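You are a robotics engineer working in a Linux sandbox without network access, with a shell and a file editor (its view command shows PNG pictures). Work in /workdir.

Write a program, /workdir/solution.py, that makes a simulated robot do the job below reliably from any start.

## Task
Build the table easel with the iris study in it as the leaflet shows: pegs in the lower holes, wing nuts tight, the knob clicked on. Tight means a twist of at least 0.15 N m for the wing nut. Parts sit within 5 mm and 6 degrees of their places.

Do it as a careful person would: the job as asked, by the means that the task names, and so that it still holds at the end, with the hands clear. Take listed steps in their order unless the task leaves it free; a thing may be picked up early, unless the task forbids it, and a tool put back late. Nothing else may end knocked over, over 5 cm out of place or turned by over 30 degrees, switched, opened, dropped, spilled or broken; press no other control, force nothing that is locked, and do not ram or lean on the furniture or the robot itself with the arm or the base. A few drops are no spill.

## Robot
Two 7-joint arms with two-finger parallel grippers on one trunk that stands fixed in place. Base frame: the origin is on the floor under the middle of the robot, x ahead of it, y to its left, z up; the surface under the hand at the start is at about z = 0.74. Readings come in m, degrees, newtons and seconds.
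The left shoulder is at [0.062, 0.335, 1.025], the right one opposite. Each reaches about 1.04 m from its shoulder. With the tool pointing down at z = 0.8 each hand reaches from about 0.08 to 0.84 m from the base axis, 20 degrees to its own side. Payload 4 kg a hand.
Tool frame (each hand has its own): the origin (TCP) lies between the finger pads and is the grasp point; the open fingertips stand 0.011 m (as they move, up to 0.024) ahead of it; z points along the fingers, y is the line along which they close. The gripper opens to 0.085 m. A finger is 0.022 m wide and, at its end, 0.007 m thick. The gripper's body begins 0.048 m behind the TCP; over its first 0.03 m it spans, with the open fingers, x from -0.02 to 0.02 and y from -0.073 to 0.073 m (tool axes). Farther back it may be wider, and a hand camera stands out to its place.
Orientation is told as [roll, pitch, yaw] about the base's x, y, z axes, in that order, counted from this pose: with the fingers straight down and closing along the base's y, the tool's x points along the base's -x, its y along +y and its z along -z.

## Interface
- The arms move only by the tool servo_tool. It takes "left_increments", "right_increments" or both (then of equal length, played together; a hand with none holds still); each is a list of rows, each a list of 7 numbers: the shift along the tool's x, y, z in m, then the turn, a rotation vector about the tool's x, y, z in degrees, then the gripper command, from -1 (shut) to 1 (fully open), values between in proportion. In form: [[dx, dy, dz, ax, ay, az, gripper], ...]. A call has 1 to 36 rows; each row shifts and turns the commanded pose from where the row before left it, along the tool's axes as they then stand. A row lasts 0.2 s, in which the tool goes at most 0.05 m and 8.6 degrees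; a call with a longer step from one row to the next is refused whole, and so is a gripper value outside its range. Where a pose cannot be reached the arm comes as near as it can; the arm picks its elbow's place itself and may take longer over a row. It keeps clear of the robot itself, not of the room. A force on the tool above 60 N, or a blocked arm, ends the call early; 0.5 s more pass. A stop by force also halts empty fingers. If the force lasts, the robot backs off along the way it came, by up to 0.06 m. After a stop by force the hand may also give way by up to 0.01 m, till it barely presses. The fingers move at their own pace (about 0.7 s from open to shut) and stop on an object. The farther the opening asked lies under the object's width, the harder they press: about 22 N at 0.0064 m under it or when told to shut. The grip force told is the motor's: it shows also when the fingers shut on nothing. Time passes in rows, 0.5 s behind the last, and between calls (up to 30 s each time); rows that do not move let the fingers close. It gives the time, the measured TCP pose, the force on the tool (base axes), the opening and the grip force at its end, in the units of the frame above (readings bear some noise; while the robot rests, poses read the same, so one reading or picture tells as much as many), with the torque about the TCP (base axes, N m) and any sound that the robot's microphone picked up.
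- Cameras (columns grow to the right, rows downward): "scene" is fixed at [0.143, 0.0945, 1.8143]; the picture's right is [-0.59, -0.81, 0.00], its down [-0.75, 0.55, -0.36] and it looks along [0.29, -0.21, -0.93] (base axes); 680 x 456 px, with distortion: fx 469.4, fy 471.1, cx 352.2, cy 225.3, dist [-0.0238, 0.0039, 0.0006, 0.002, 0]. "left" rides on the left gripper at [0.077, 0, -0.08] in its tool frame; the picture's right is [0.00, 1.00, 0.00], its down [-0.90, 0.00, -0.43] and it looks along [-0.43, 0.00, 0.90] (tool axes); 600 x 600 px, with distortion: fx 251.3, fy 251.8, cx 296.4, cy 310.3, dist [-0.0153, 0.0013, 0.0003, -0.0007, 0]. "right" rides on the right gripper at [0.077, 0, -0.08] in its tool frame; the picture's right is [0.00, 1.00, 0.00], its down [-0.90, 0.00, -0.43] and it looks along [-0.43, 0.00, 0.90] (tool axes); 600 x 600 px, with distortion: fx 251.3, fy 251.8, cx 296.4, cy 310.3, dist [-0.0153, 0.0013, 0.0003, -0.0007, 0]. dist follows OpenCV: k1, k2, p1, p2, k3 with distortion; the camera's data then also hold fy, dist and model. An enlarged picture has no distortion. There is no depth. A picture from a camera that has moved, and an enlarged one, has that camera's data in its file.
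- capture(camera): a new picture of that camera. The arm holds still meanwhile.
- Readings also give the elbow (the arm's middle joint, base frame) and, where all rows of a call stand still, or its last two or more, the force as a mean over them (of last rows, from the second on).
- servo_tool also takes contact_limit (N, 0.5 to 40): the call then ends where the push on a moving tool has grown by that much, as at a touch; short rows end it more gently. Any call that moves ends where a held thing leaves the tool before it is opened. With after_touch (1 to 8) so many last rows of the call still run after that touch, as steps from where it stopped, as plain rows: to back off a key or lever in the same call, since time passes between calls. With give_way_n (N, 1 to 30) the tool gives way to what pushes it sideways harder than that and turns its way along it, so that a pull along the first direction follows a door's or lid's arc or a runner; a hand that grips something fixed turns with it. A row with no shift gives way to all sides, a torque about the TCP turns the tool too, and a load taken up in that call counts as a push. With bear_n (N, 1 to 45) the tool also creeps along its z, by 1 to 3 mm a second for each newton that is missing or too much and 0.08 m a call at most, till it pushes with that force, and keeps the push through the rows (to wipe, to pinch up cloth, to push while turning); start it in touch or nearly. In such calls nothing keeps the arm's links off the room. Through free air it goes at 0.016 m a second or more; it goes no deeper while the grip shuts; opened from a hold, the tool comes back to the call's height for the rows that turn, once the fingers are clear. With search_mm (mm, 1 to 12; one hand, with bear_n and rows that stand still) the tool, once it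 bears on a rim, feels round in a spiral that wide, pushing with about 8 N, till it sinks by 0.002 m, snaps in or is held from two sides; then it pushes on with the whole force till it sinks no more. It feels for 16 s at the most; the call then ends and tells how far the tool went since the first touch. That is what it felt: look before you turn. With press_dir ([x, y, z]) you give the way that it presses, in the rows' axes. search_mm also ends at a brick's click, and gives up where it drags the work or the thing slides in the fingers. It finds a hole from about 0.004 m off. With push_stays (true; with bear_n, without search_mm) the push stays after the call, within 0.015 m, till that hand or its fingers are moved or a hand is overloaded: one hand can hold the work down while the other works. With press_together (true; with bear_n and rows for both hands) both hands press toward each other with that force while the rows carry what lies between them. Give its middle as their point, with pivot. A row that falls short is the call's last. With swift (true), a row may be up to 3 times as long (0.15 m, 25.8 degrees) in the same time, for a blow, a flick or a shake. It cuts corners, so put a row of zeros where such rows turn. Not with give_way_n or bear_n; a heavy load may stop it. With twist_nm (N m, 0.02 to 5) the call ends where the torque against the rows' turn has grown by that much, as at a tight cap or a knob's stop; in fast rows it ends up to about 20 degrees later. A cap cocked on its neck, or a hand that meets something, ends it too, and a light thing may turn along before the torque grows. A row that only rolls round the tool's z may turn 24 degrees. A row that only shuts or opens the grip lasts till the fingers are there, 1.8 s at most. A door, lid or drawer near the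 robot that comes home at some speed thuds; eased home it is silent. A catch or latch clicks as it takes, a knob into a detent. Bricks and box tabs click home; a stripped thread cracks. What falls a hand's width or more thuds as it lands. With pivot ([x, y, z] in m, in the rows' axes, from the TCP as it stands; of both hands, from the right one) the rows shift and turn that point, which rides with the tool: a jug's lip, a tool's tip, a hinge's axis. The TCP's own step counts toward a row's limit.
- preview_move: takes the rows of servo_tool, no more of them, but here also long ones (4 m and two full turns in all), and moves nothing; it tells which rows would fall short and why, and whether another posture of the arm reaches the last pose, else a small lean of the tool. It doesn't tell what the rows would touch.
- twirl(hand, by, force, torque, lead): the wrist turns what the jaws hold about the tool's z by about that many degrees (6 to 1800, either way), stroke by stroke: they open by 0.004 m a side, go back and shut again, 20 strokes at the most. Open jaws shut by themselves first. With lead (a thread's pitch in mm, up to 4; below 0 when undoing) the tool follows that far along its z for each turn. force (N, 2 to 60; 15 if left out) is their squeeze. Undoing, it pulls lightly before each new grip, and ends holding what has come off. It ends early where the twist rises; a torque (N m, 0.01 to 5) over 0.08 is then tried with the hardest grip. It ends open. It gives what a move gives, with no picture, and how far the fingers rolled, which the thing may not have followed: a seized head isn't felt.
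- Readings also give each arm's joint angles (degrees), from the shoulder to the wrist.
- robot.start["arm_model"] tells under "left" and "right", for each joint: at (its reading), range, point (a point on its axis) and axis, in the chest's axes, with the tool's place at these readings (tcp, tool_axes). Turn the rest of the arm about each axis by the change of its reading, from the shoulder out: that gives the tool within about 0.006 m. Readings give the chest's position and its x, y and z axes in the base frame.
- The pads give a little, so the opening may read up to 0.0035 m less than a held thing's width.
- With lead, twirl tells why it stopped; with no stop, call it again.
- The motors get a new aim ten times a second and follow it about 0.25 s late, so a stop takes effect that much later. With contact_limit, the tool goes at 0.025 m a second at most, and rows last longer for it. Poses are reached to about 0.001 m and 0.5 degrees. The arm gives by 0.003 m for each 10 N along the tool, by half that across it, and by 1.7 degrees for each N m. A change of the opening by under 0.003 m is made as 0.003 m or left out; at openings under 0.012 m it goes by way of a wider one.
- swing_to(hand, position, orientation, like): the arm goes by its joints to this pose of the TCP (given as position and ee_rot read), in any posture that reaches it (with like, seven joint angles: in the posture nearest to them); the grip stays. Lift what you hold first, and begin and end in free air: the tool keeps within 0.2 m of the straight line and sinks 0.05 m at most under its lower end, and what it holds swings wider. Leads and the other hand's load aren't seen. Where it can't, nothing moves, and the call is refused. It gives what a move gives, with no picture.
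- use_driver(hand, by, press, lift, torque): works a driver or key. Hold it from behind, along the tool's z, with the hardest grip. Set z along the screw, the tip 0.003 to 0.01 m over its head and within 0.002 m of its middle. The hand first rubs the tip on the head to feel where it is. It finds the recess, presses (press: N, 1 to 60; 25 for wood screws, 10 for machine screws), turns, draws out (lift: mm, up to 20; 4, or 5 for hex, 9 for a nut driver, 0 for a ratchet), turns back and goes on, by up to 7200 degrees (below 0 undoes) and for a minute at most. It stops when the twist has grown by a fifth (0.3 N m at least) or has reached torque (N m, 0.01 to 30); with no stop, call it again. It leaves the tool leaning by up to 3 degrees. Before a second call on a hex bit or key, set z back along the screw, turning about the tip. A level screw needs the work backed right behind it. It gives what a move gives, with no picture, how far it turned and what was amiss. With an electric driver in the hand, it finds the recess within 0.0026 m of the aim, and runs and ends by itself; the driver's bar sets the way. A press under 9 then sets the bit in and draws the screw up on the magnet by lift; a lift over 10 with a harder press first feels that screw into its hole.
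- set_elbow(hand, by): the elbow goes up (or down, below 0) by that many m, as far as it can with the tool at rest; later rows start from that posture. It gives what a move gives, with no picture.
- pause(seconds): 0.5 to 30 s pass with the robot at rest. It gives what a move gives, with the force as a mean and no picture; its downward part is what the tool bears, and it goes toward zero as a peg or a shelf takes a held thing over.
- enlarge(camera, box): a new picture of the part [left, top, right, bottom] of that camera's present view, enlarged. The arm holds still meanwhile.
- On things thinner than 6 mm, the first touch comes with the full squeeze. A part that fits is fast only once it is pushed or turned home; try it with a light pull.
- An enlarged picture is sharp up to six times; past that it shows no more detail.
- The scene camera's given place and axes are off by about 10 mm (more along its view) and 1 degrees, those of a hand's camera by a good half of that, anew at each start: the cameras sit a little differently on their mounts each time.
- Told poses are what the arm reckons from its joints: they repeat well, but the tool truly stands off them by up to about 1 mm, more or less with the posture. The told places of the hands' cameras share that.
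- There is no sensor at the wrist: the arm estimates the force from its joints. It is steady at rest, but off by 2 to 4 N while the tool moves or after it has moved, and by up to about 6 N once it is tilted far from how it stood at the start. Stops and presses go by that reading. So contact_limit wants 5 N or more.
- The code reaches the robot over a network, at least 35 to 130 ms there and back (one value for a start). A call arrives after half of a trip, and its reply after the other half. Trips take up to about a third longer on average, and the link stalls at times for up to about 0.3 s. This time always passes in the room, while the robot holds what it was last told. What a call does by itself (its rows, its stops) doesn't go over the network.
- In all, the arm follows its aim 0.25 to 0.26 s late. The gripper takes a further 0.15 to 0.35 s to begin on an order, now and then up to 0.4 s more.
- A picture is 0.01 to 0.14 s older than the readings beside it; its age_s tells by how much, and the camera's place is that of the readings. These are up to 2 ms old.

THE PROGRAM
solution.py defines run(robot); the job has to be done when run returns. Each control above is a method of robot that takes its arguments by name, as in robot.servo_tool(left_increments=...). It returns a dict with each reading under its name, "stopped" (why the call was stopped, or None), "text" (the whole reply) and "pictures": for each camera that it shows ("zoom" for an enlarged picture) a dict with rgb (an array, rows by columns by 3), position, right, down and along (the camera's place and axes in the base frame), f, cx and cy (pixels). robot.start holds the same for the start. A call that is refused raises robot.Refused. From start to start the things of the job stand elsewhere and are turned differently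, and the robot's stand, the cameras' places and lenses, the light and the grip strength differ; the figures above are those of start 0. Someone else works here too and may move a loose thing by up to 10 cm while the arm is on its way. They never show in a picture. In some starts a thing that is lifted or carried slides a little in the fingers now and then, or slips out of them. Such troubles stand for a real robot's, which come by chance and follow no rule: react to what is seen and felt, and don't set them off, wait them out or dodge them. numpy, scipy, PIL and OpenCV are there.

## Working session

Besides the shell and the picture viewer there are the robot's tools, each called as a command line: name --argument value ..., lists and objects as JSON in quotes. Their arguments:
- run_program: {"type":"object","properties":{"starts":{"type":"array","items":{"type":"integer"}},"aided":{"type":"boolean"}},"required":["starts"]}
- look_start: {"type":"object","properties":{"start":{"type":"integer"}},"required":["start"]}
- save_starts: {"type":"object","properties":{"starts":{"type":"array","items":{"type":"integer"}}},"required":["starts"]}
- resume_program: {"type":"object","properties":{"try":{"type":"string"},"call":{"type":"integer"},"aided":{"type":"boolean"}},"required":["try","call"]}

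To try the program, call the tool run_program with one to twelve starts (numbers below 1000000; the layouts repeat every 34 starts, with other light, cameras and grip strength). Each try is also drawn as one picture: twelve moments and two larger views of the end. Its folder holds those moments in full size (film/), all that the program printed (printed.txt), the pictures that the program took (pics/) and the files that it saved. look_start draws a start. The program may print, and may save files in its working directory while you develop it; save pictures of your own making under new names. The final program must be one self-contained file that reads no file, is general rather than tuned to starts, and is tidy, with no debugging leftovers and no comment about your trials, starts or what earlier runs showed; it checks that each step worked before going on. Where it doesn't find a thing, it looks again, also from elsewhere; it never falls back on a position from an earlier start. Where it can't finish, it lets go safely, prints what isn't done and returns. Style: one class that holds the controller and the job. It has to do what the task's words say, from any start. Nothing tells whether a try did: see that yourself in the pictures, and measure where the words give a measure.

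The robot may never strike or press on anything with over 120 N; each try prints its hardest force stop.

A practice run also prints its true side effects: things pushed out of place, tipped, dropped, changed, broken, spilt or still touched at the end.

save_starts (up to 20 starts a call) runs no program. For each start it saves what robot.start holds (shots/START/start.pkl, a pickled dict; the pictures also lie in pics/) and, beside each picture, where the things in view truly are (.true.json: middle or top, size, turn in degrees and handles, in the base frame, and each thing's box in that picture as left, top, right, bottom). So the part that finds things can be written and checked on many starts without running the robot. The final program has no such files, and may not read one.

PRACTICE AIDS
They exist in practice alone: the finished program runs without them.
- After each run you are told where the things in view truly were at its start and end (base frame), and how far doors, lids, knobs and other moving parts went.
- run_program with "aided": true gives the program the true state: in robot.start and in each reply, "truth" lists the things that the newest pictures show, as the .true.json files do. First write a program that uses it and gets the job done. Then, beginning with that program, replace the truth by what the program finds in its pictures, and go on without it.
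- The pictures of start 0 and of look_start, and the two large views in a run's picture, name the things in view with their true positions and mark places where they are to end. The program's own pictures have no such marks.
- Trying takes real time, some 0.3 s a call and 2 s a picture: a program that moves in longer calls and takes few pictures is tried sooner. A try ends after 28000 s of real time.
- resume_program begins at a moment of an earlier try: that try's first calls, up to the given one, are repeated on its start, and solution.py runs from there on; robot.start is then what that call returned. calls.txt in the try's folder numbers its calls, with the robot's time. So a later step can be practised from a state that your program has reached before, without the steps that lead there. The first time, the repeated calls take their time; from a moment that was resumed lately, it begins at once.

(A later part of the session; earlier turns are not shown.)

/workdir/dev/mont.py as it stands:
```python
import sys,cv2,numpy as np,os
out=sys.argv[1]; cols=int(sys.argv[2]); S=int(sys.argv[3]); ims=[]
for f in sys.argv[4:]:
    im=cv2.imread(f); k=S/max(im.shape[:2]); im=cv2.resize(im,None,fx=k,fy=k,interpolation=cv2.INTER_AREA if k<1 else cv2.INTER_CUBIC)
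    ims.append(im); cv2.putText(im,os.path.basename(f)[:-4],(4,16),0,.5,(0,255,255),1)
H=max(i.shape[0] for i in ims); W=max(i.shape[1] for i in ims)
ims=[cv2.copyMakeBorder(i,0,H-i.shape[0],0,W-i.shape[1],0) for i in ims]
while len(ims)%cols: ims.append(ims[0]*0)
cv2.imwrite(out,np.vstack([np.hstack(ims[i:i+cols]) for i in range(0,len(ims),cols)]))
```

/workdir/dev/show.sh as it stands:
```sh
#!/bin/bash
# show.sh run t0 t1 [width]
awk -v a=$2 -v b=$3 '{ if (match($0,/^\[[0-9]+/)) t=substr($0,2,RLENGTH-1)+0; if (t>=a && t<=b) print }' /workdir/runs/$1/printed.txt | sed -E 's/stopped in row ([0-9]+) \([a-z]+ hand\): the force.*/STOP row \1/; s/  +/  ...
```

```bash
cd /workdir; grep -E "TRUE|pushed|PUSHER" runs/044_start3/printed.txt | head -40 | cut -c1-150; echo; grep -E "TRUE|pushed|PUSHER" runs/044_start8/printed.txt | head -40 | cut -c1-150; dev/show.sh 044_start3 1119 1150
```

```text
[326 #205]     TRUE ledge peg [-71.5  -9.8  68.5   2.8  87. ]
[362 #229]     TRUE ledge peg [ 72.5 -22.1  69.6   0.7  90. ]
[364 #232]     TRUE ledge peg [ 71.7 -16.1  70.5   0.6  90. ]
[368 #235]     TRUE ledge peg [ 71.2 -10.2  68.4   5.7  86. ]
[471 #303]     TRUE ledge peg [ 71.  -11.3  70.8   6.7  86. ]
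[472 #304]     TRUE ledge peg [ 71.  -11.3  68.8   6.7  86. ]
[473 #305]     TRUE ledge peg [ 71.  -11.3  71.8   7.7  86. ]
[474 #306]     TRUE ledge peg [ 71.  -11.3  76.8   7.7  86. ]
[476 #309]     TRUE ledge peg [ 71.3 -12.2  81.1   6.8  86. ]
[478 #310]     TRUE ledge peg [ 70.8 -13.   69.1   5.8  86. ]
[480 #312]     TRUE ledge peg [ 70.8 -13.   74.1   6.8  85. ]
[483 #315]     TRUE ledge peg [ 70.  -13.6  77.4   5.9  85. ]
[484 #316]     TRUE ledge peg [ 70.1 -13.6  69.4   5.9  85. ]
[486 #318]     TRUE ledge peg [ 70.1 -13.6  75.4   5.9  85. ]
[488 #321]     TRUE ledge peg [ 70.1 -13.5  77.4   5.9  85. ]
[490 #322]     TRUE ledge peg [ 70.1 -13.5  69.4   5.9  85. ]
[492 #324]     TRUE ledge peg [ 70.1 -13.5  74.4   5.9  85. ]
[494 #327]     TRUE ledge peg [ 70.1 -14.1  76.5   5.1  85. ]
[496 #328]     TRUE ledge peg [ 70.1 -14.1  74.5   5.1  85. ]
[497 #329]     TRUE ledge peg [ 70.1 -14.1  69.5   5.1  85. ]
[499 #331]     TRUE ledge peg [ 70.1 -14.1  74.5   5.1  85. ]
[501 #334]     TRUE ledge peg [ 70.8 -13.9  76.2   5.3  85. ]
[503 #335]     TRUE ledge peg [ 70.8 -13.9  70.2   5.3  84. ]
[504 #336]     TRUE ledge peg [ 70.8 -13.9  69.2   5.3  85. ]
[506 #338]     TRUE ledge peg [-69.2 -11.2  72.    2.3  86. ]
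[506 #338]     TRUE ledge peg [ 70.8 -13.9  73.2   6.3  84. ]
[508 #340]     TRUE ledge peg [-69.8 -10.8  74.8   1.4  86. ]
[508 #340]     TRUE ledge peg [ 70.2 -13.4  76.9   5.4  84. ]
[508 #341]     TRUE ledge peg [-70.7 -10.3  73.8   1.4  86. ]
[508 #341]     TRUE ledge peg [ 70.2 -13.4  75.9   5.4  84. ]
[510 #342]     TRUE ledge peg [-69.8 -10.8  68.8   1.4  86. ]
[512 #344]     TRUE ledge peg [-70.3 -11.7  71.8   2.4  86. ]
[512 #344]     TRUE ledge peg [ 69.2 -15.2  79.9   5.4  84. ]
[513 #346]     TRUE ledge peg [-69.2 -10.7  68.3   1.3  86. ]
[513 #346]     TRUE ledge peg [ 71.2 -14.9  81.4   5.3  84. ]
[518 #348]     TRUE ledge peg [ 69.7 -17.5  78.4   6.3  84. ]
[520 #349]     TRUE ledge peg [ 70.2 -16.6  73.4   5.3  84. ]
[521 #350]     TRUE ledge peg [ 70.2 -16.6  69.4   6.3  83. ]
[521 #350]     TRUE picture ledge [  0.9 -12.8  88.4  -0.7   3. ]
[523 #352]     TRUE ledge peg [ 69.9 -14.4  68.4   4.9  84. ]

[565 #331]     TRUE ledge peg [-70.6  -9.6  68.6   2.2  87. ]
[595 #348]     TRUE ledge peg [ 70.3 -24.9  69.2  -0.7  90. ]
[596 #349]     TRUE ledge peg [ 70.3 -24.9  70.2  -0.7  90. ]
[601 #355]     TRUE ledge peg [ 70.  -20.6  69.1  -0.1  90. ]
[603 #356]     TRUE ledge peg [ 69.6 -15.3  70.1   0.2  90. ]
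[606 #360]     TRUE ledge peg [ 70.1 -10.5  69.1   1.3  87. ]
[737 #434]     TRUE ledge peg [-67.6 -12.4  69.7   1.4  87. ]
[788 #456]     TRUE picture ledge [ -0.5 -13.1  84.   -0.4   0. ]
[790 #458]     TRUE picture ledge [ -0.  -13.   83.8  -0.4   3. ]
[826 #478]     TRUE ledge peg [-69.5 -10.1  68.6   2.4  86. ]
[875 #505]     TRUE ledge peg [67.7 -5.5 69.1 -4.7 86. ]
[875 #505]     TRUE ledge peg [-69.8   9.7  68.8  -2.7  86. ]
[875 #505]     TRUE picture ledge [-1.1  2.1 84.  -6.7  0. ]
[916 #527]     TRUE ledge peg [ 70.6 -10.2  68.4   1.4  86. ]
[916 #527]     TRUE ledge peg [-67.8  -9.6  68.5   3.4  86. ]
[916 #527]     TRUE picture ledge [ 1.4 -9.9 83.4 -0.6  0. ]
[1364 #762]     TRUE ledge peg [ 70.7 -10.1  69.6   2.5  86. ]
[1364 #762]     TRUE ledge peg [-68.9 -11.4  69.4   1.5  86. ]
[1364 #762]     TRUE picture ledge [  1.5 -10.   84.5  -0.5   1. ]
[1374 #768]     TRUE ledge peg [ 71.6 -11.2  67.3   0.6  86. ]
[1374 #768]     TRUE ledge peg [-68.  -12.7  67.2   2.6  86. ]
[1374 #768]     TRUE picture ledge [  1.6 -10.6  82.3  -0.4   0. ]
[1481 #805]     TRUE ledge peg [ 71.2 -10.9  68.9   0.3  87. ]
[1483 #807]     TRUE ledge peg [ 72.  -11.5  67.9   0.3  86. ]
[1484 #809] PUSHER ('left', 0.06, 2.8, '(0.491,0.076,0.841) tilt 75 dir -83 camup 0.0') cpu 0.49
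[1488 #810]     TRUE ledge peg [ 71.  -10.4  69.1   0.6  86. ]
[1488 #810]     TRUE ledge peg [-68.4 -13.3  69.    2.6  85. ]
[1488 #810]     TRUE picture ledge [ 1.  -9.8 84.  -0.4  0. ]
[1503 #817]   pushed; easel moved [-0.31 -0.66 -0.15] 0.15
[1503 #817]     TRUE ledge peg [71.3 -9.8 69.2  0.4 87. ]
[1503 #817]     TRUE ledge peg [-68.1 -12.3  69.1   2.4  85. ]
[1503 #817]     TRUE picture ledge [ 1.3 -9.  84.2 -0.6  0. ]
[1503 #817] PUSHER ('left', 0.06, 2.1, '(0.601,0.162,0.841) tilt 75 dir -82 camup 0.0') cpu 0.55
[1506 #818]     TRUE ledge peg [71.3 -9.8 69.2  0.4 87. ]
[1506 #818]     TRUE ledge peg [-68.1 -12.3  69.1   2.4  85. ]
[1506 #818]     TRUE picture ledge [ 1.3 -9.  84.2 -0.6  0. ]
[1514 #823]   pushed; easel moved [ 0.93  2.82 -0.49] 0.87
[1514 #823]     TRUE ledge peg [69.6 -9.9 69.7  0.3 87. ]
[1514 #823]     TRUE ledge peg [-70.  -13.1  69.6   2.3  85. ]
[1514 #823]     TRUE picture ledge [ 0.2 -9.3 84.7 -0.7  0. ]
[1119 #681] easel 694 0.77 [-1.32 -2.4 0.08 -70.08]
[1119 #681] above nut [84. 0.38] 201.57 [-0.11 0.26 -0.42 -50.16] true [1.32 0.18 -0.35]
[1119 #681] PUSHER ('right', 0.036, 3.6, '(0.498,-0.062,0.832) tilt 75 dir 70 camup 0.0') cpu 0.48
[1129 #682] TRUE ledge peg [-69.4 -17.9 67.1 5. 82. ]
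[1129 #682] TRUE ledge peg [69.9 -22. 65.1 12. 77. ]
[1129 #682] TRUE picture ledge [1.1 -11. 81.1 0. 1. ]
[1130 #684] easel 642 0.69 [-0.24 -0.5 -0.94 2.72]
[1133 #685] TRUE ledge peg [-69.2 -17.2 68. 4.9 82. ]
[1133 #685] TRUE ledge peg [70.1 -21.7 66. 11.9 77. ]
[1133 #685] TRUE picture ledge [1.3 -10.5 82.1 -0.1 1. ]
[1135 #686] TRUE ledge peg [-67.9 -14.5 69.1 6.9 83. ]
[1135 #686] TRUE ledge peg [70.7 -11. 67. 9.9 78. ]
[1135 #686] TRUE picture ledge [2.1 -4.3 82.1 2.9 2. ]
[1137 #687] TRUE ledge peg [-68.3 -15.4 68.1 7.9 82. ]
[1137 #688] easel 641 0.71 [-0.43 -1.56 -0.1 42.16]
[1137 #688] pushed; easel moved [-0.39 7.86 -1.04] 2.57
[1137 #688] TRUE ledge peg [-68.7 -17.7 68.2 5.5 82. ]
[1137 #688] TRUE ledge peg [70. -20.1 67.1 7.5 78. ]
[1137 #688] TRUE picture ledge [1.7 -10.5 82.2 0.5 1. ]
With 12 parts in place: the peg is not home.
[1137 #688] REVIEW
[1148 #693] easel 1631 0.72 [0.24 0.62 0.2 9.44]
[1148 #693] seated True nut [82. 0.43] [0.3 -0.04 -6.15] [0.11 -0.15 107.69] true [1.08 -0.99 1.49]
[1148 #693] PUSHER ('right', 0.036, 3.3, '(0.507,-0.060,0.830) tilt 75 dir 73 camup 0.0') cpu 0.54
```

```bash
cd /workdir; dev/show.sh 044_start3 521 1119 | grep -E "TRUE|PLAN" | cut -c1-90; dev/show.sh 044_start3 1148 1760 | grep -E "TRUE ledge peg|pushed|PUSHER|With|call" | cut -c1-110 | awk '/pushed/{p=3} p>0{print; p--} /call/{print}'
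```

```text
[521 #350] TRUE ledge peg [70.2 -16.6 69.4 6.3 83. ]
[521 #350] TRUE picture ledge [0.9 -12.8 88.4 -0.7 3. ]
[523 #352] TRUE ledge peg [69.9 -14.4 68.4 4.9 84. ]
[523 #352] TRUE picture ledge [0.3 -10. 83.5 -0.1 2. ]
[525 #354] PLAN 9 rail right seat 1.01 w 28 (0.691,-0.294,0.766) tilt 0 dir -76 camup 0.0 
[542 #366] TRUE ledge peg [-69.4 -10.4 69.3 2.1 86. ]
[548 #371] TRUE ledge peg [70.3 -13.5 69.4 5.2 84. ]
[551 #374] TRUE picture ledge [0.7 -9.8 84.4 0.1 2. ]
[558 #381] PLAN 10 nut right stage 2.53 w 34 (0.390,-0.027,0.764) tilt 0 dir 1 camup 0.0 |
[590 #396] PLAN 10 nut right seat 0.9 w 13 (0.538,-0.140,0.767) tilt 0 dir -139 camup -0.0
[655 #441] TRUE ledge peg [-70.2 -10.8 68. 2.2 86. ]
[655 #441] TRUE ledge peg [68.9 -13. 68. 6.2 84. ]
[655 #441] TRUE picture ledge [-0.7 -9. 83. 0.2 2. ]
[665 #447] TRUE ledge peg [-69.8 -11.2 68.9 2.2 86. ]
[665 #447] TRUE ledge peg [69.3 -13.6 68.9 6.2 84. ]
[665 #447] TRUE picture ledge [0.5 -10. 83.9 0.2 2. ]
[692 #455] TRUE ledge peg [69.7 -14.9 67.9 7.2 83. ]
[696 #456] TRUE ledge peg [69.7 -14.9 68.9 7.2 83. ]
[748 #473] TRUE ledge peg [70. -18.3 68.4 10.1 80. ]
[755 #475] TRUE ledge peg [70. -18.2 67.4 10.1 79. ]
[774 #485] PLAN 11 nut right stage 9.76 w 9 (0.739,0.026,0.771) tilt 30 dir 77 camup 0.5 |
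[807 #501] PLAN 11 nut right stage 4.67 w 34 (0.681,-0.197,0.762) tilt 60 dir -11 camup 0.
[843 #521] PLAN 11 nut right seat 0.89 w 13 (0.714,-0.200,0.767) tilt 0 dir 0 camup 0.0 | 
[862 #529] PLAN 11 nut right seat 1.18 w 13 (0.715,-0.203,0.767) tilt 0 dir 0 camup 0.0 | 
[875 #537] PLAN 11 nut right seat 3.79 w 13 (0.716,-0.202,0.767) tilt 0 dir 0 camup 0.0 | 
[885 #545] PLAN 11 nut right seat 3.89 w 13 (0.716,-0.202,0.767) tilt 0 dir 0 camup 0.0 | 
[899 #553] PLAN 11 nut right stage 3.67 w 34 (0.707,-0.190,0.766) tilt 30 dir -53 camup -0
[919 #565] PLAN 11 nut right stage 3.29 w 34 (0.708,-0.215,0.766) tilt 30 dir 35 camup 0.5
[940 #579] PLAN 11 nut right seat 0.77 w 13 (0.539,-0.140,0.767) tilt 0 dir 0 camup 0.0 | 
[954 #588] TRUE picture ledge [0.6 -9.7 83. 0.1 1. ]
[971 #601] TRUE ledge peg [70.6 -20.2 67. 13.3 77. ]
[976 #606] TRUE picture ledge [1.7 -10.8 82. 0.3 2. ]
[990 #620] TRUE ledge peg [70.6 -20.1 66. 13.3 76. ]
[994 #624] TRUE ledge peg [70.5 -20.1 67.2 13.3 76. ]
[1000 #630] TRUE ledge peg [69.9 -21.2 65.9 13.2 76. ]
[1029 #647] TRUE ledge peg [-69.5 -16. 68.2 4.7 84. ]
[1054 #655] TRUE ledge peg [69. -21.9 64.7 12.5 76. ]
[1054 #655] TRUE picture ledge [0.4 -12. 80.8 0.5 1. ]
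[1081 #663] TRUE ledge peg [-70.1 -18.1 66.7 5.5 83. ]
[1113 #674] TRUE ledge peg [-71.5 -10.5 67.2 1. 82. ]
[1113 #674] TRUE ledge peg [67.6 -23.5 65.1 8. 77. ]
[1113 #674] TRUE picture ledge [-0.7 -8.6 81.2 -3. 1. ]
[1117 #678] TRUE ledge peg [-71.1 -9.6 68.2 1. 82. ]
[1117 #678] TRUE ledge peg [67.6 -23.5 66.1 7. 77. ]
[1118 #679] TRUE ledge peg [-71.5 -10.5 67.2 1. 82. ]
[1118 #679] TRUE ledge peg [67.1 -24.4 65.1 8. 77. ]
[1166 #699] pushed; easel moved [0.88 14.02 -0.84] 2.92
[1166 #699] TRUE ledge peg [-68.5 -22.6 69.7 6.2 82. ]
[1166 #699] TRUE ledge peg [69.2 -21.9 69.9 2.2 81. ]
[1195 #710] pushed; easel moved [0.79 11.69 -1.06] 1.43
[1195 #710] TRUE ledge peg [-68.5 -25.2 69.8 7.3 81. ]
[1195 #710] TRUE ledge peg [68.7 -20.5 69.8 2.3 80. ]
[1225 #721] pushed; easel moved [1.11 11.86 0.68] 2.87
[1225 #721] TRUE ledge peg [-69.7 -21.4 68.7 7. 81. ]
[1225 #721] TRUE ledge peg [68.7 -20.5 68.8 -1. 83. ]
[1273 #736] pushed; easel moved [-0.29 9.6 -0.26] 1.92
[1273 #736] TRUE ledge peg [-70.1 -21.8 68.9 6.9 81. ]
[1273 #736] TRUE ledge peg [68.5 -21. 69. 0.9 81. ]
[1321 #750] pushed; easel moved [0.43 9.94 1.51] 1.82
[1321 #750] TRUE ledge peg [-70.7 -21.6 67.3 7. 81. ]
[1321 #750] TRUE ledge peg [68.2 -20.3 67.3 1. 82. ]
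[1364 #764] pushed; easel moved [0.53 10.63 0.84] 1.89
[1364 #764] TRUE ledge peg [-70.8 -23.2 67.7 7.9 80. ]
[1364 #764] TRUE ledge peg [67.9 -21.5 67.7 1.9 81. ]
[1409 #778] pushed; easel moved [0.93 11.46 1.1 ] 2.39
[1409 #778] TRUE ledge peg [-70.6 -22.8 67.5 8.3 80. ]
[1409 #778] TRUE ledge peg [68.1 -20.2 67.5 -0.7 83. ]
[1452 #791] pushed; easel moved [0.22 6.78 0.61] 0.84
[1452 #791] TRUE ledge peg [-69.7 -23.2 67.8 8.2 80. ]
[1452 #791] TRUE ledge peg [68.3 -19.7 67.9 1.2 82. ]
[1498 #803] pushed; easel moved [0.49 8.56 1.02] 1.77
[1498 #803] TRUE ledge peg [-70.1 -21.6 66.3 9.1 79. ]
[1498 #803] TRUE ledge peg [68.4 -17.6 68.3 -0.9 84. ]
[1542 #815] pushed; easel moved [1.83 8.03 1.49] 1.61
[1542 #815] TRUE ledge peg [-71.5 -22.5 66.4 9.3 79. ]
[1542 #815] TRUE ledge peg [67.4 -18.7 67.4 0.3 83. ]
[1574 #826] pushed; easel moved [-0.07 3.29 -1.22] 0.41
[1574 #826] TRUE ledge peg [-68.7 -21.8 67. 9.6 79. ]
[1574 #826] TRUE ledge peg [70. -16. 69. -0.4 85. ]
[1623 #840] pushed; easel moved [0.22 6.25 1.03] 1.19
[1623 #840] TRUE ledge peg [-69.9 -22.5 66.3 9.9 78. ]
[1623 #840] TRUE ledge peg [68.9 -15.8 68.4 -1.1 85. ]
[1666 #852] pushed; easel moved [1.55 6.32 1.64] 1.4
[1666 #852] TRUE ledge peg [-71.2 -22.3 65.8 9.4 78. ]
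[1666 #852] TRUE ledge peg [67.7 -15.6 67.9 -0.6 85. ]
[1708 #865] pushed; easel moved [1.96 5.77 1.86] 1.04
[1708 #865] TRUE ledge peg [-71.1 -22.8 65.6 10.9 77. ]
[1708 #865] TRUE ledge peg [68.2 -14.5 67.6 -0.1 86. ]
[1740 #877] pushed; easel moved [0.82 1.78 -0.78] 0.42
[1740 #877] TRUE ledge peg [-69.3 -22.1 67.5 10.4 77. ]
[1740 #877] TRUE ledge peg [70.1 -11.5 69.8 -1.6 87. ]
[1750 #883] pushed; easel moved [-0.74 10.46 -0.79] 2.58
[1750 #883] TRUE ledge peg [-68.7 -20.9 69.3 9. 82. ]
[1750 #883] TRUE ledge peg [70.1 -14. 70.5 -2. 86. ]
```

```bash
cd /workdir; grep -H -E "slipped out|tipped in" runs/*/printed.txt | cut -c1-110; dev/show.sh 044_start8 1573 1600 | cut -c1-200; dev/show.sh 044_start8 710 740 | cut -c1-200
```

```text
runs/040_start1/printed.txt:With 3 parts in place: the upright slipped out of the fingers.
runs/041_start3/printed.txt:With 11 parts in place: the nut slipped out of the fingers.
runs/041_start6/printed.txt:With 7 parts in place: the trough slipped out of the fingers.
runs/044_start3/printed.txt:With 11 parts in place: the nut has tipped in the fingers.
runs/044_start8/printed.txt:With 8 parts in place: the ledge slipped out of the fingers.
runs/044_start8/printed.txt:With 11 parts in place: the nut has tipped in the fingers.
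runs/044_start8/printed.txt:With 13 parts in place: the study slipped out of the fingers.
[1573 #858] seated True mast [61. 0.9] [2.3 -0.02 0. ] [0.09 -0.59 1.99] true [0.61 0.77 -0.31]
[1573 #858] PLAN 13 study left seat 3.0 w 12 (0.728,0.157,0.899) tilt 15 dir -50 camup -0.3 | (0.593,0.126,0.975) tilt 15 dir -143 camup -0.3 cpu 0.28
[1580 #860] look study mark 0.97 True share 1.0 scores [0, 0] up [-0. 0. 1.] moved [1.17 0.89] 1.41 true [-0.48 -2.18 -0.5 ]
[1587 #865] ['advance', 'pick', 'run_through'] F [1. 1.2 0.2] stopped in row 5 (left hand): the held thing left the tool; the comman [] []
[1587 #865] LOSE study feel_load
With 13 parts in place: the study slipped out of the fingers.
[1592 #869] detect left 0.72 [] cpu 1.94
[710 #419] look ledge mark 0.84 True share 0.8 scores [81, 1, 73, 81, 82, 30, 24, 63] up [0. 0. 1.] moved [-1.42 -1.48] 0.67 true [-1.72 1.73 0. ]
[710 #419] PLAN 8 ledge right seat 2.99 w 58 (0.815,-0.260,0.764) tilt 30 dir 61 camup -0.5 | (0.495,0.043,0.841) tilt 30 dir 44 camup -0.5 cpu 0.06
[710 #419] swing 2 right [32. 74. 3. 44. 70. 51. -104.] -> [-5. 60. 2. 30. -29. 78. -110.] 
[718 #422] look ledge mark 0.94 True share 0.93 scores [186, 64, 70, 119] up [0. 0. 1.] moved [0.54 0.56] 0.27 true [-2.28 1.13 0. ]
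[728 #428] ['approach', 'travel', 'run_through'] F [2.9 1. -0.1] stopped in row 5 (right hand): the held thing left the tool; the comma [] []
[728 #428] LOSE ledge feel_load
With 8 parts in place: the ledge slipped out of the fingers.
[728 #428] REVIEW
[737 #433] easel 1367 0.84 [-2.51 0.83 -0.77 12.6 ]
[737 #433] seated True trough [330. 0.97] [-0.38 -0.29 -0. ] [-0.05 0.04 -0.12] true [-2.28 -0.63 1. ]
[737 #433] easel 484 0.27 [-0.71 -0.39 0.05 1.63 -0.77 -4.95]
[737 #434] TRUE ledge peg [-67.6 -12.4 69.7 1.4 87. ]
[737 #434] detect right 0.72 [('ledge', [0.863, -0.179, 0.748])] cpu 0.96
[737 #434] PLAN 8 ledge right seat 3.86 w 58 (0.817,-0.259,0.763) tilt 45 dir 60 camup 0.7 | (0.494,0.040,0.839) tilt 45 dir 43 camup 0.7 cpu 0.57
```

```bash
cd /workdir; dev/show.sh 044_start11 228 460 | grep -v "drive foot\|caught" | cut -c1-200
```

```text
[228 #119] seated True foot [157. 0.96] [0.56 0.58 0. ] [0.21 -0.27 0.18] true [-0.23 -0.29 -0.56]
[228 #119] PLAN 2 foot right seat 1.24 w 72 (0.794,0.042,0.779) tilt 30 dir 40 camup 0.5 | (0.581,-0.046,0.779) tilt 30 dir -45 camup 0.5 cpu 0.94
[232 #121] look foot mark 0.85 True share 0.85 scores [89, 33, -40, -24] up [0. 0. 1.] moved [-1.09 -0.95] 0.1 true [1.22 0.42 0. ]
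[240 #126] swing 2 right [21. 63. -8. 46. -3. 43. 19.] -> [43. 46. -1. 75. 35. 63. -106.] load
[248 #129] hold True 282 0.89 slid [0.51 -0.32 0.03] [-0.2 0.24 0.12] true [0.79 -0.76 -0.19]
[248 #129] easel 81 0.94 [-0.33 -0. 0.28 -3.05]
[250 #131] meas approach off [-1.08 -0.4 21.21] [-0. -0.17 0.02] part [296. 0.92] mates [71. 0.9] F [-0.6 0.5 0.3]
[250 #131] insight [85.01 108.21]
[251 #133] meas insert off [-0.91 -0.43 21.16] [-0.01 -0.15 0. ] part [290. 0.94] mates [72. 0.92] F [-0.6 0.2 0.1]
[256 #137] ['push', 'push'] F [0.2 0.6 0. ] STOP row 4
[257 #138] ['push', 'push'] F [0. 1.6 0.4] STOP row 3
[257 #138] push drive left 17.77 F [0. 1.6 0.4]
[258 #140] meas drive off [-1.02 -0.29 20.19] [0.03 -0.1 0.05] part [287. 0.93] mates [76. 0.89] F [0.6 1.1 -0.9]
[262 #143] ['push', 'push'] F [-0.2 -0.2 0.2] STOP row 4
[263 #144] ['push', 'push'] F [0. 0. 1.5] STOP row 3
[263 #144] push drive left 17.6 F [0. 0. 1.5]
[264 #146] meas drive off [-0.67 -0.19 20.05] [-0.22 0.37 0.18] part [289. 0.9] mates [67. 0.97] F [0.7 1.2 -0.4]
[268 #149] push drive left 1.99 F [0. 1.4 2.9]
[268 #150] meas drive off [0.48 0.41 -0.12] [-0.06 -0.1 -0.3 ] part [263. 0.93] mates [45. 0.98] F [0. 1.4 2.9]
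[271 #153] seated True foot [148. 0.93] [0.72 0.34 -0. ] [-0.03 -0.08 -0.3 ] true [0.24 -1.41 -0.53]
[271 #153] PLAN 3 upright right stage 3.12 w 18 (0.847,-0.176,0.769) tilt 30 dir 44 camup -0.5 | (0.704,-0.070,0.769) tilt 30 dir 110 camup -0.5 cpu 1.77
[278 #155] look upright mark 0.99 True share 0.99 scores [153, 103, 62, 88] up [-0. -1. 0.] moved [-0.18 0.65] 0.1 true [0.02 -0.37 0. ]
[287 #162] hold True 204 0.79 slid [-0.15 -0.07 -0.53] [0.15 -0.12 0.15] true [0.58 -0.32 0.01]
[290 #164] push lay left 1.65 F [0.1 -0.5 2.3]
[293 #167] look upright mark 0.99 True share 0.98 scores [152, 101, 60, 85] up [0. -1. 0.] moved [-0.29 -0.08] 0.16 true [0.08 -0.35 0. ]
[293 #167] PLAN 3 upright left seat 2.05 w 18 (0.706,-0.076,0.767) tilt 45 dir -70 camup 0.7 | (0.472,0.038,0.835) tilt 45 dir 45 camup -0.7 cpu 0.75
[293 #167] swing 2 right [5. 72. -22. 29. -9. 84. -81.] -> [-40. 2. 0. 92. 0. 86. 130.] 
[310 #170] look upright mark 0.95 True share 1.0 scores [115, 64, 25, 51] up [0. -1. 0.] moved [-0.72 0.7 ] 0.01 true [0.77 -1.05 0. ]
[322 #177] hold True 123 0.92 slid [-0.34 0.16 0.87] [-0.16 -0.22 0.16] true [0.21 -1.28 -0.61]
[322 #177] easel 340 0.95 [1.03 0.01 -0.33 -1.42]
[324 #179] meas approach off [0.15 -0.44 45.4 ] [-0.21 -0.03 -0.53] part [90. 0.99] mates [229. 0.93] F [2.1 -0.6 2.2]
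[324 #179] insight [70.63 296.11]
[325 #181] meas insert off [-0.31 -0.23 46.78] [-0.25 -0.02 0.05] part [88. 0.97] mates [235. 0.89] F [1.9 -0.9 1.7]
[329 #184] drive upright offset [0. 0.] is [-0.22 -0.07] aim-tool [0.15 0.03] true [1.04 -0.56]
[332 #185] ['push', 'push'] F [1.6 -1.2 4.1] STOP row 11
[332 #185] push drive left 2.18 F [1.6 -1.2 4.1]
[332 #186] meas drive off [0.1 -0.72 0.19] [-0.37 -0.03 0.11] part [75. 0.77] mates [220. 0.85] F [1.6 -1.2 4.1]
[335 #189] seated True upright [105. 0.98] [0.1 -0.19 0.02] [-0.44 -0.14 1.01] true [0.47 -1.05 -0.81]
[335 #189] PLAN 4 upright left stage 3.49 w 18 (0.602,0.219,0.768) tilt 15 dir 46 camup 0.3 | (0.698,-0.056,0.768) tilt 15 dir -70 camup 0.3 cpu 1.16
[344 #191] look upright mark 0.97 True share 0.96 scores [119, 69, 29, 54] up [0. -1. 0.] moved [-0.33 -0.77] 0.1 true [0.35 -0.29 0. ]
[356 #198] hold True 141 0.96 slid [0.47 0.18 -0.64] [-0.02 -0.08 0.04] true [0.7 -0.51 -0.74]
[362 #203] look upright mark 0.99 True share 0.98 scores [122, 69, 34, 55] up [0. -1. 0.] moved [-0.13 0.08] 0.05 true [0.45 -0.54 0. ]
[362 #203] PLAN 4 upright right seat 2.57 w 18 (0.691,-0.033,0.767) tilt 45 dir 110 camup 0.7 | (0.571,-0.062,0.823) tilt 45 dir 45 camup -0.7 cpu 0.44
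[362 #203] swing 2 left [21. 66. -20. 38. 10. 66. 39.] -> [-80. 13. -80. 90. 13. 88. 115.] 
[373 #206] look upright mark 0.93 True share 1.0 scores [120, 78, 30, 45] up [0. -1. 0.] moved [-0. -1.41] 0.14 true [0.22 0.78 0. ]
[387 #213] hold True 124 0.94 slid [-1.54 0.07 1.36] [0.11 0.72 -0.12] true [-0.7 -1.73 0.12]
[387 #213] easel 359 0.95 [0.05 -0.33 -0.1 1.78]
[389 #215] meas approach off [-0.95 0.03 45.55] [0.21 0.17 0.1 ] part [83. 0.98] mates [210. 0.92] F [-1.1 -0.1 -1.1]
[389 #215] insight [73.41 356.81]
[390 #217] meas insert off [-1.99 0.7 45.25] [0.06 -0.09 0.19] part [84. 1.] mates [214. 0.88] F [1.1 -0.7 -2.6]
[394 #220] drive upright offset [0. 0.] is [0.7 -0.21] aim-tool [-0.49 0.11] true [2.2 -1.98]
[397 #221] ['push', 'push'] F [-1.6 0.5 0.1] STOP row 11
[397 #221] push drive left 2.22 F [-1.6 0.5 0.1]
[397 #222] meas drive off [-0.01 0.58 -0.13] [-0.31 -0.1 0.05] part [64. 0.69] mates [210. 0.85] F [-1.6 0.5 0.1]
[401 #225] seated True upright [106. 0.98] [0.42 1.14 -0. ] [-0.27 -0.24 -0.82] true [-0.3 -1.64 -0.46]
[401 #225] PLAN 5 peg right seat 3.57 w 14 (0.620,-0.129,0.768) tilt 15 dir 12 camup 0.3 | (0.457,0.038,0.829) tilt 33 dir -17 camup 0.2 cpu 1.25
[410 #226] swing 2 right [-15. 73. -85. 88. -94. -79. 118.] -> [9. 43. -20. 89. 27. 38. -30.] 
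[420 #228] look peg mark 0.94 True share 0.95 scores [46] up [-0. 1. -0.] moved [0.04 0.38] 0.91 true [0.75 0.25 0. ]
[432 #235] hold True 58 0.72 slid [-0.12 0.11 -0.8 ] [-0.04 -0.49 0.14] true [0.92 -0.77 -0.66]
[432 #235] easel 801 0.18 [0.08 -1.69 -0.45 -3.33]
With 5 parts in place: the easel is not where it was.
[437 #237] hold True 151 0.85 slid [0.21 0.03 -0.39] [-0.01 0.17 0.03] true [1.34 0.26 -0.53]
[440 #239] push lay left 1.76 F [-1.6 -1. 3.9]
[443 #242] look peg mark 0.93 True share 0.94 scores [45] up [-0. 1. -0.] moved [-0.28 0.58] 0.04 true [1.36 -0.15 0. ]
[443 #242] REVIEW
[452 #247] easel 1082 0.52 [0.03 -0.16 -0.49 -29.9 ]
[452 #247] seated False upright [246. 0.04] [0.1 0.29 -0. ] [-0.07 -0.06 -0.2 ] true [-24.77 -39.86 -11.01]
[452 #247] LOSE upright review
[452 #248] detect right 0.72 [] cpu 0.45
[459 #249] swing 2 right [-100. 9. -69. 90. 8. 87. 121.] -> [-40. 2. 0. 92. 0. 86. 130.] 
```

```bash
cd /workdir; sed -n 218,232p runs/044_start11/calls.txt | cut -c1-260; ls runs/044_start11/ | grep -E "f02[23]" ; ls runs/044_start11/film; ls runs/044_start11/pics | sed -n 1,400p | grep -E "^2[23]"; python3 dev/mont.py /tmp/m.jpg 2 600 runs/044_start11/f0225_seated_upright.jpg runs/044_start11/f0235_easel.jpg runs/044_start11/f0247_easel.jpg runs/044_start11/f0247_easel1.jpg
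```

```text
218 391.8 s servo_tool
219 393.1 s servo_tool
220 394.1 s servo_tool
221 397.3 s servo_tool
222 397.4 s enlarge
223 398.7 s servo_tool
224 400.6 s servo_tool
225 400.7 s enlarge
226 410.2 s servo_tool
227 420.0 s swing_to
228 420.1 s enlarge
229 420.4 s enlarge
230 422.3 s servo_tool
231 424.1 s servo_tool
232 425.3 s servo_tool
f0222_meas_upright.jpg
f0225_seated_upright.jpg
f0228_look_peg.jpg
f0235_easel.jpg
f0235_hold_peg.jpg
f0237_hold_peg.jpg
00_0s.png
01_72s.png
02_132s.png
03_187s.png
04_262s.png
05_362s.png
06_578s.png
07_795s.png
08_984s.png
09_1151s.png
10_1416s.png
11_1634s.png
221_zoom.json
221_zoom.png
222_zoom.json
222_zoom.png
228_zoom.json
228_zoom.png
234_zoom.json
234_zoom.png
237_zoom.json
237_zoom.png
238_zoom.json
238_zoom.png
```

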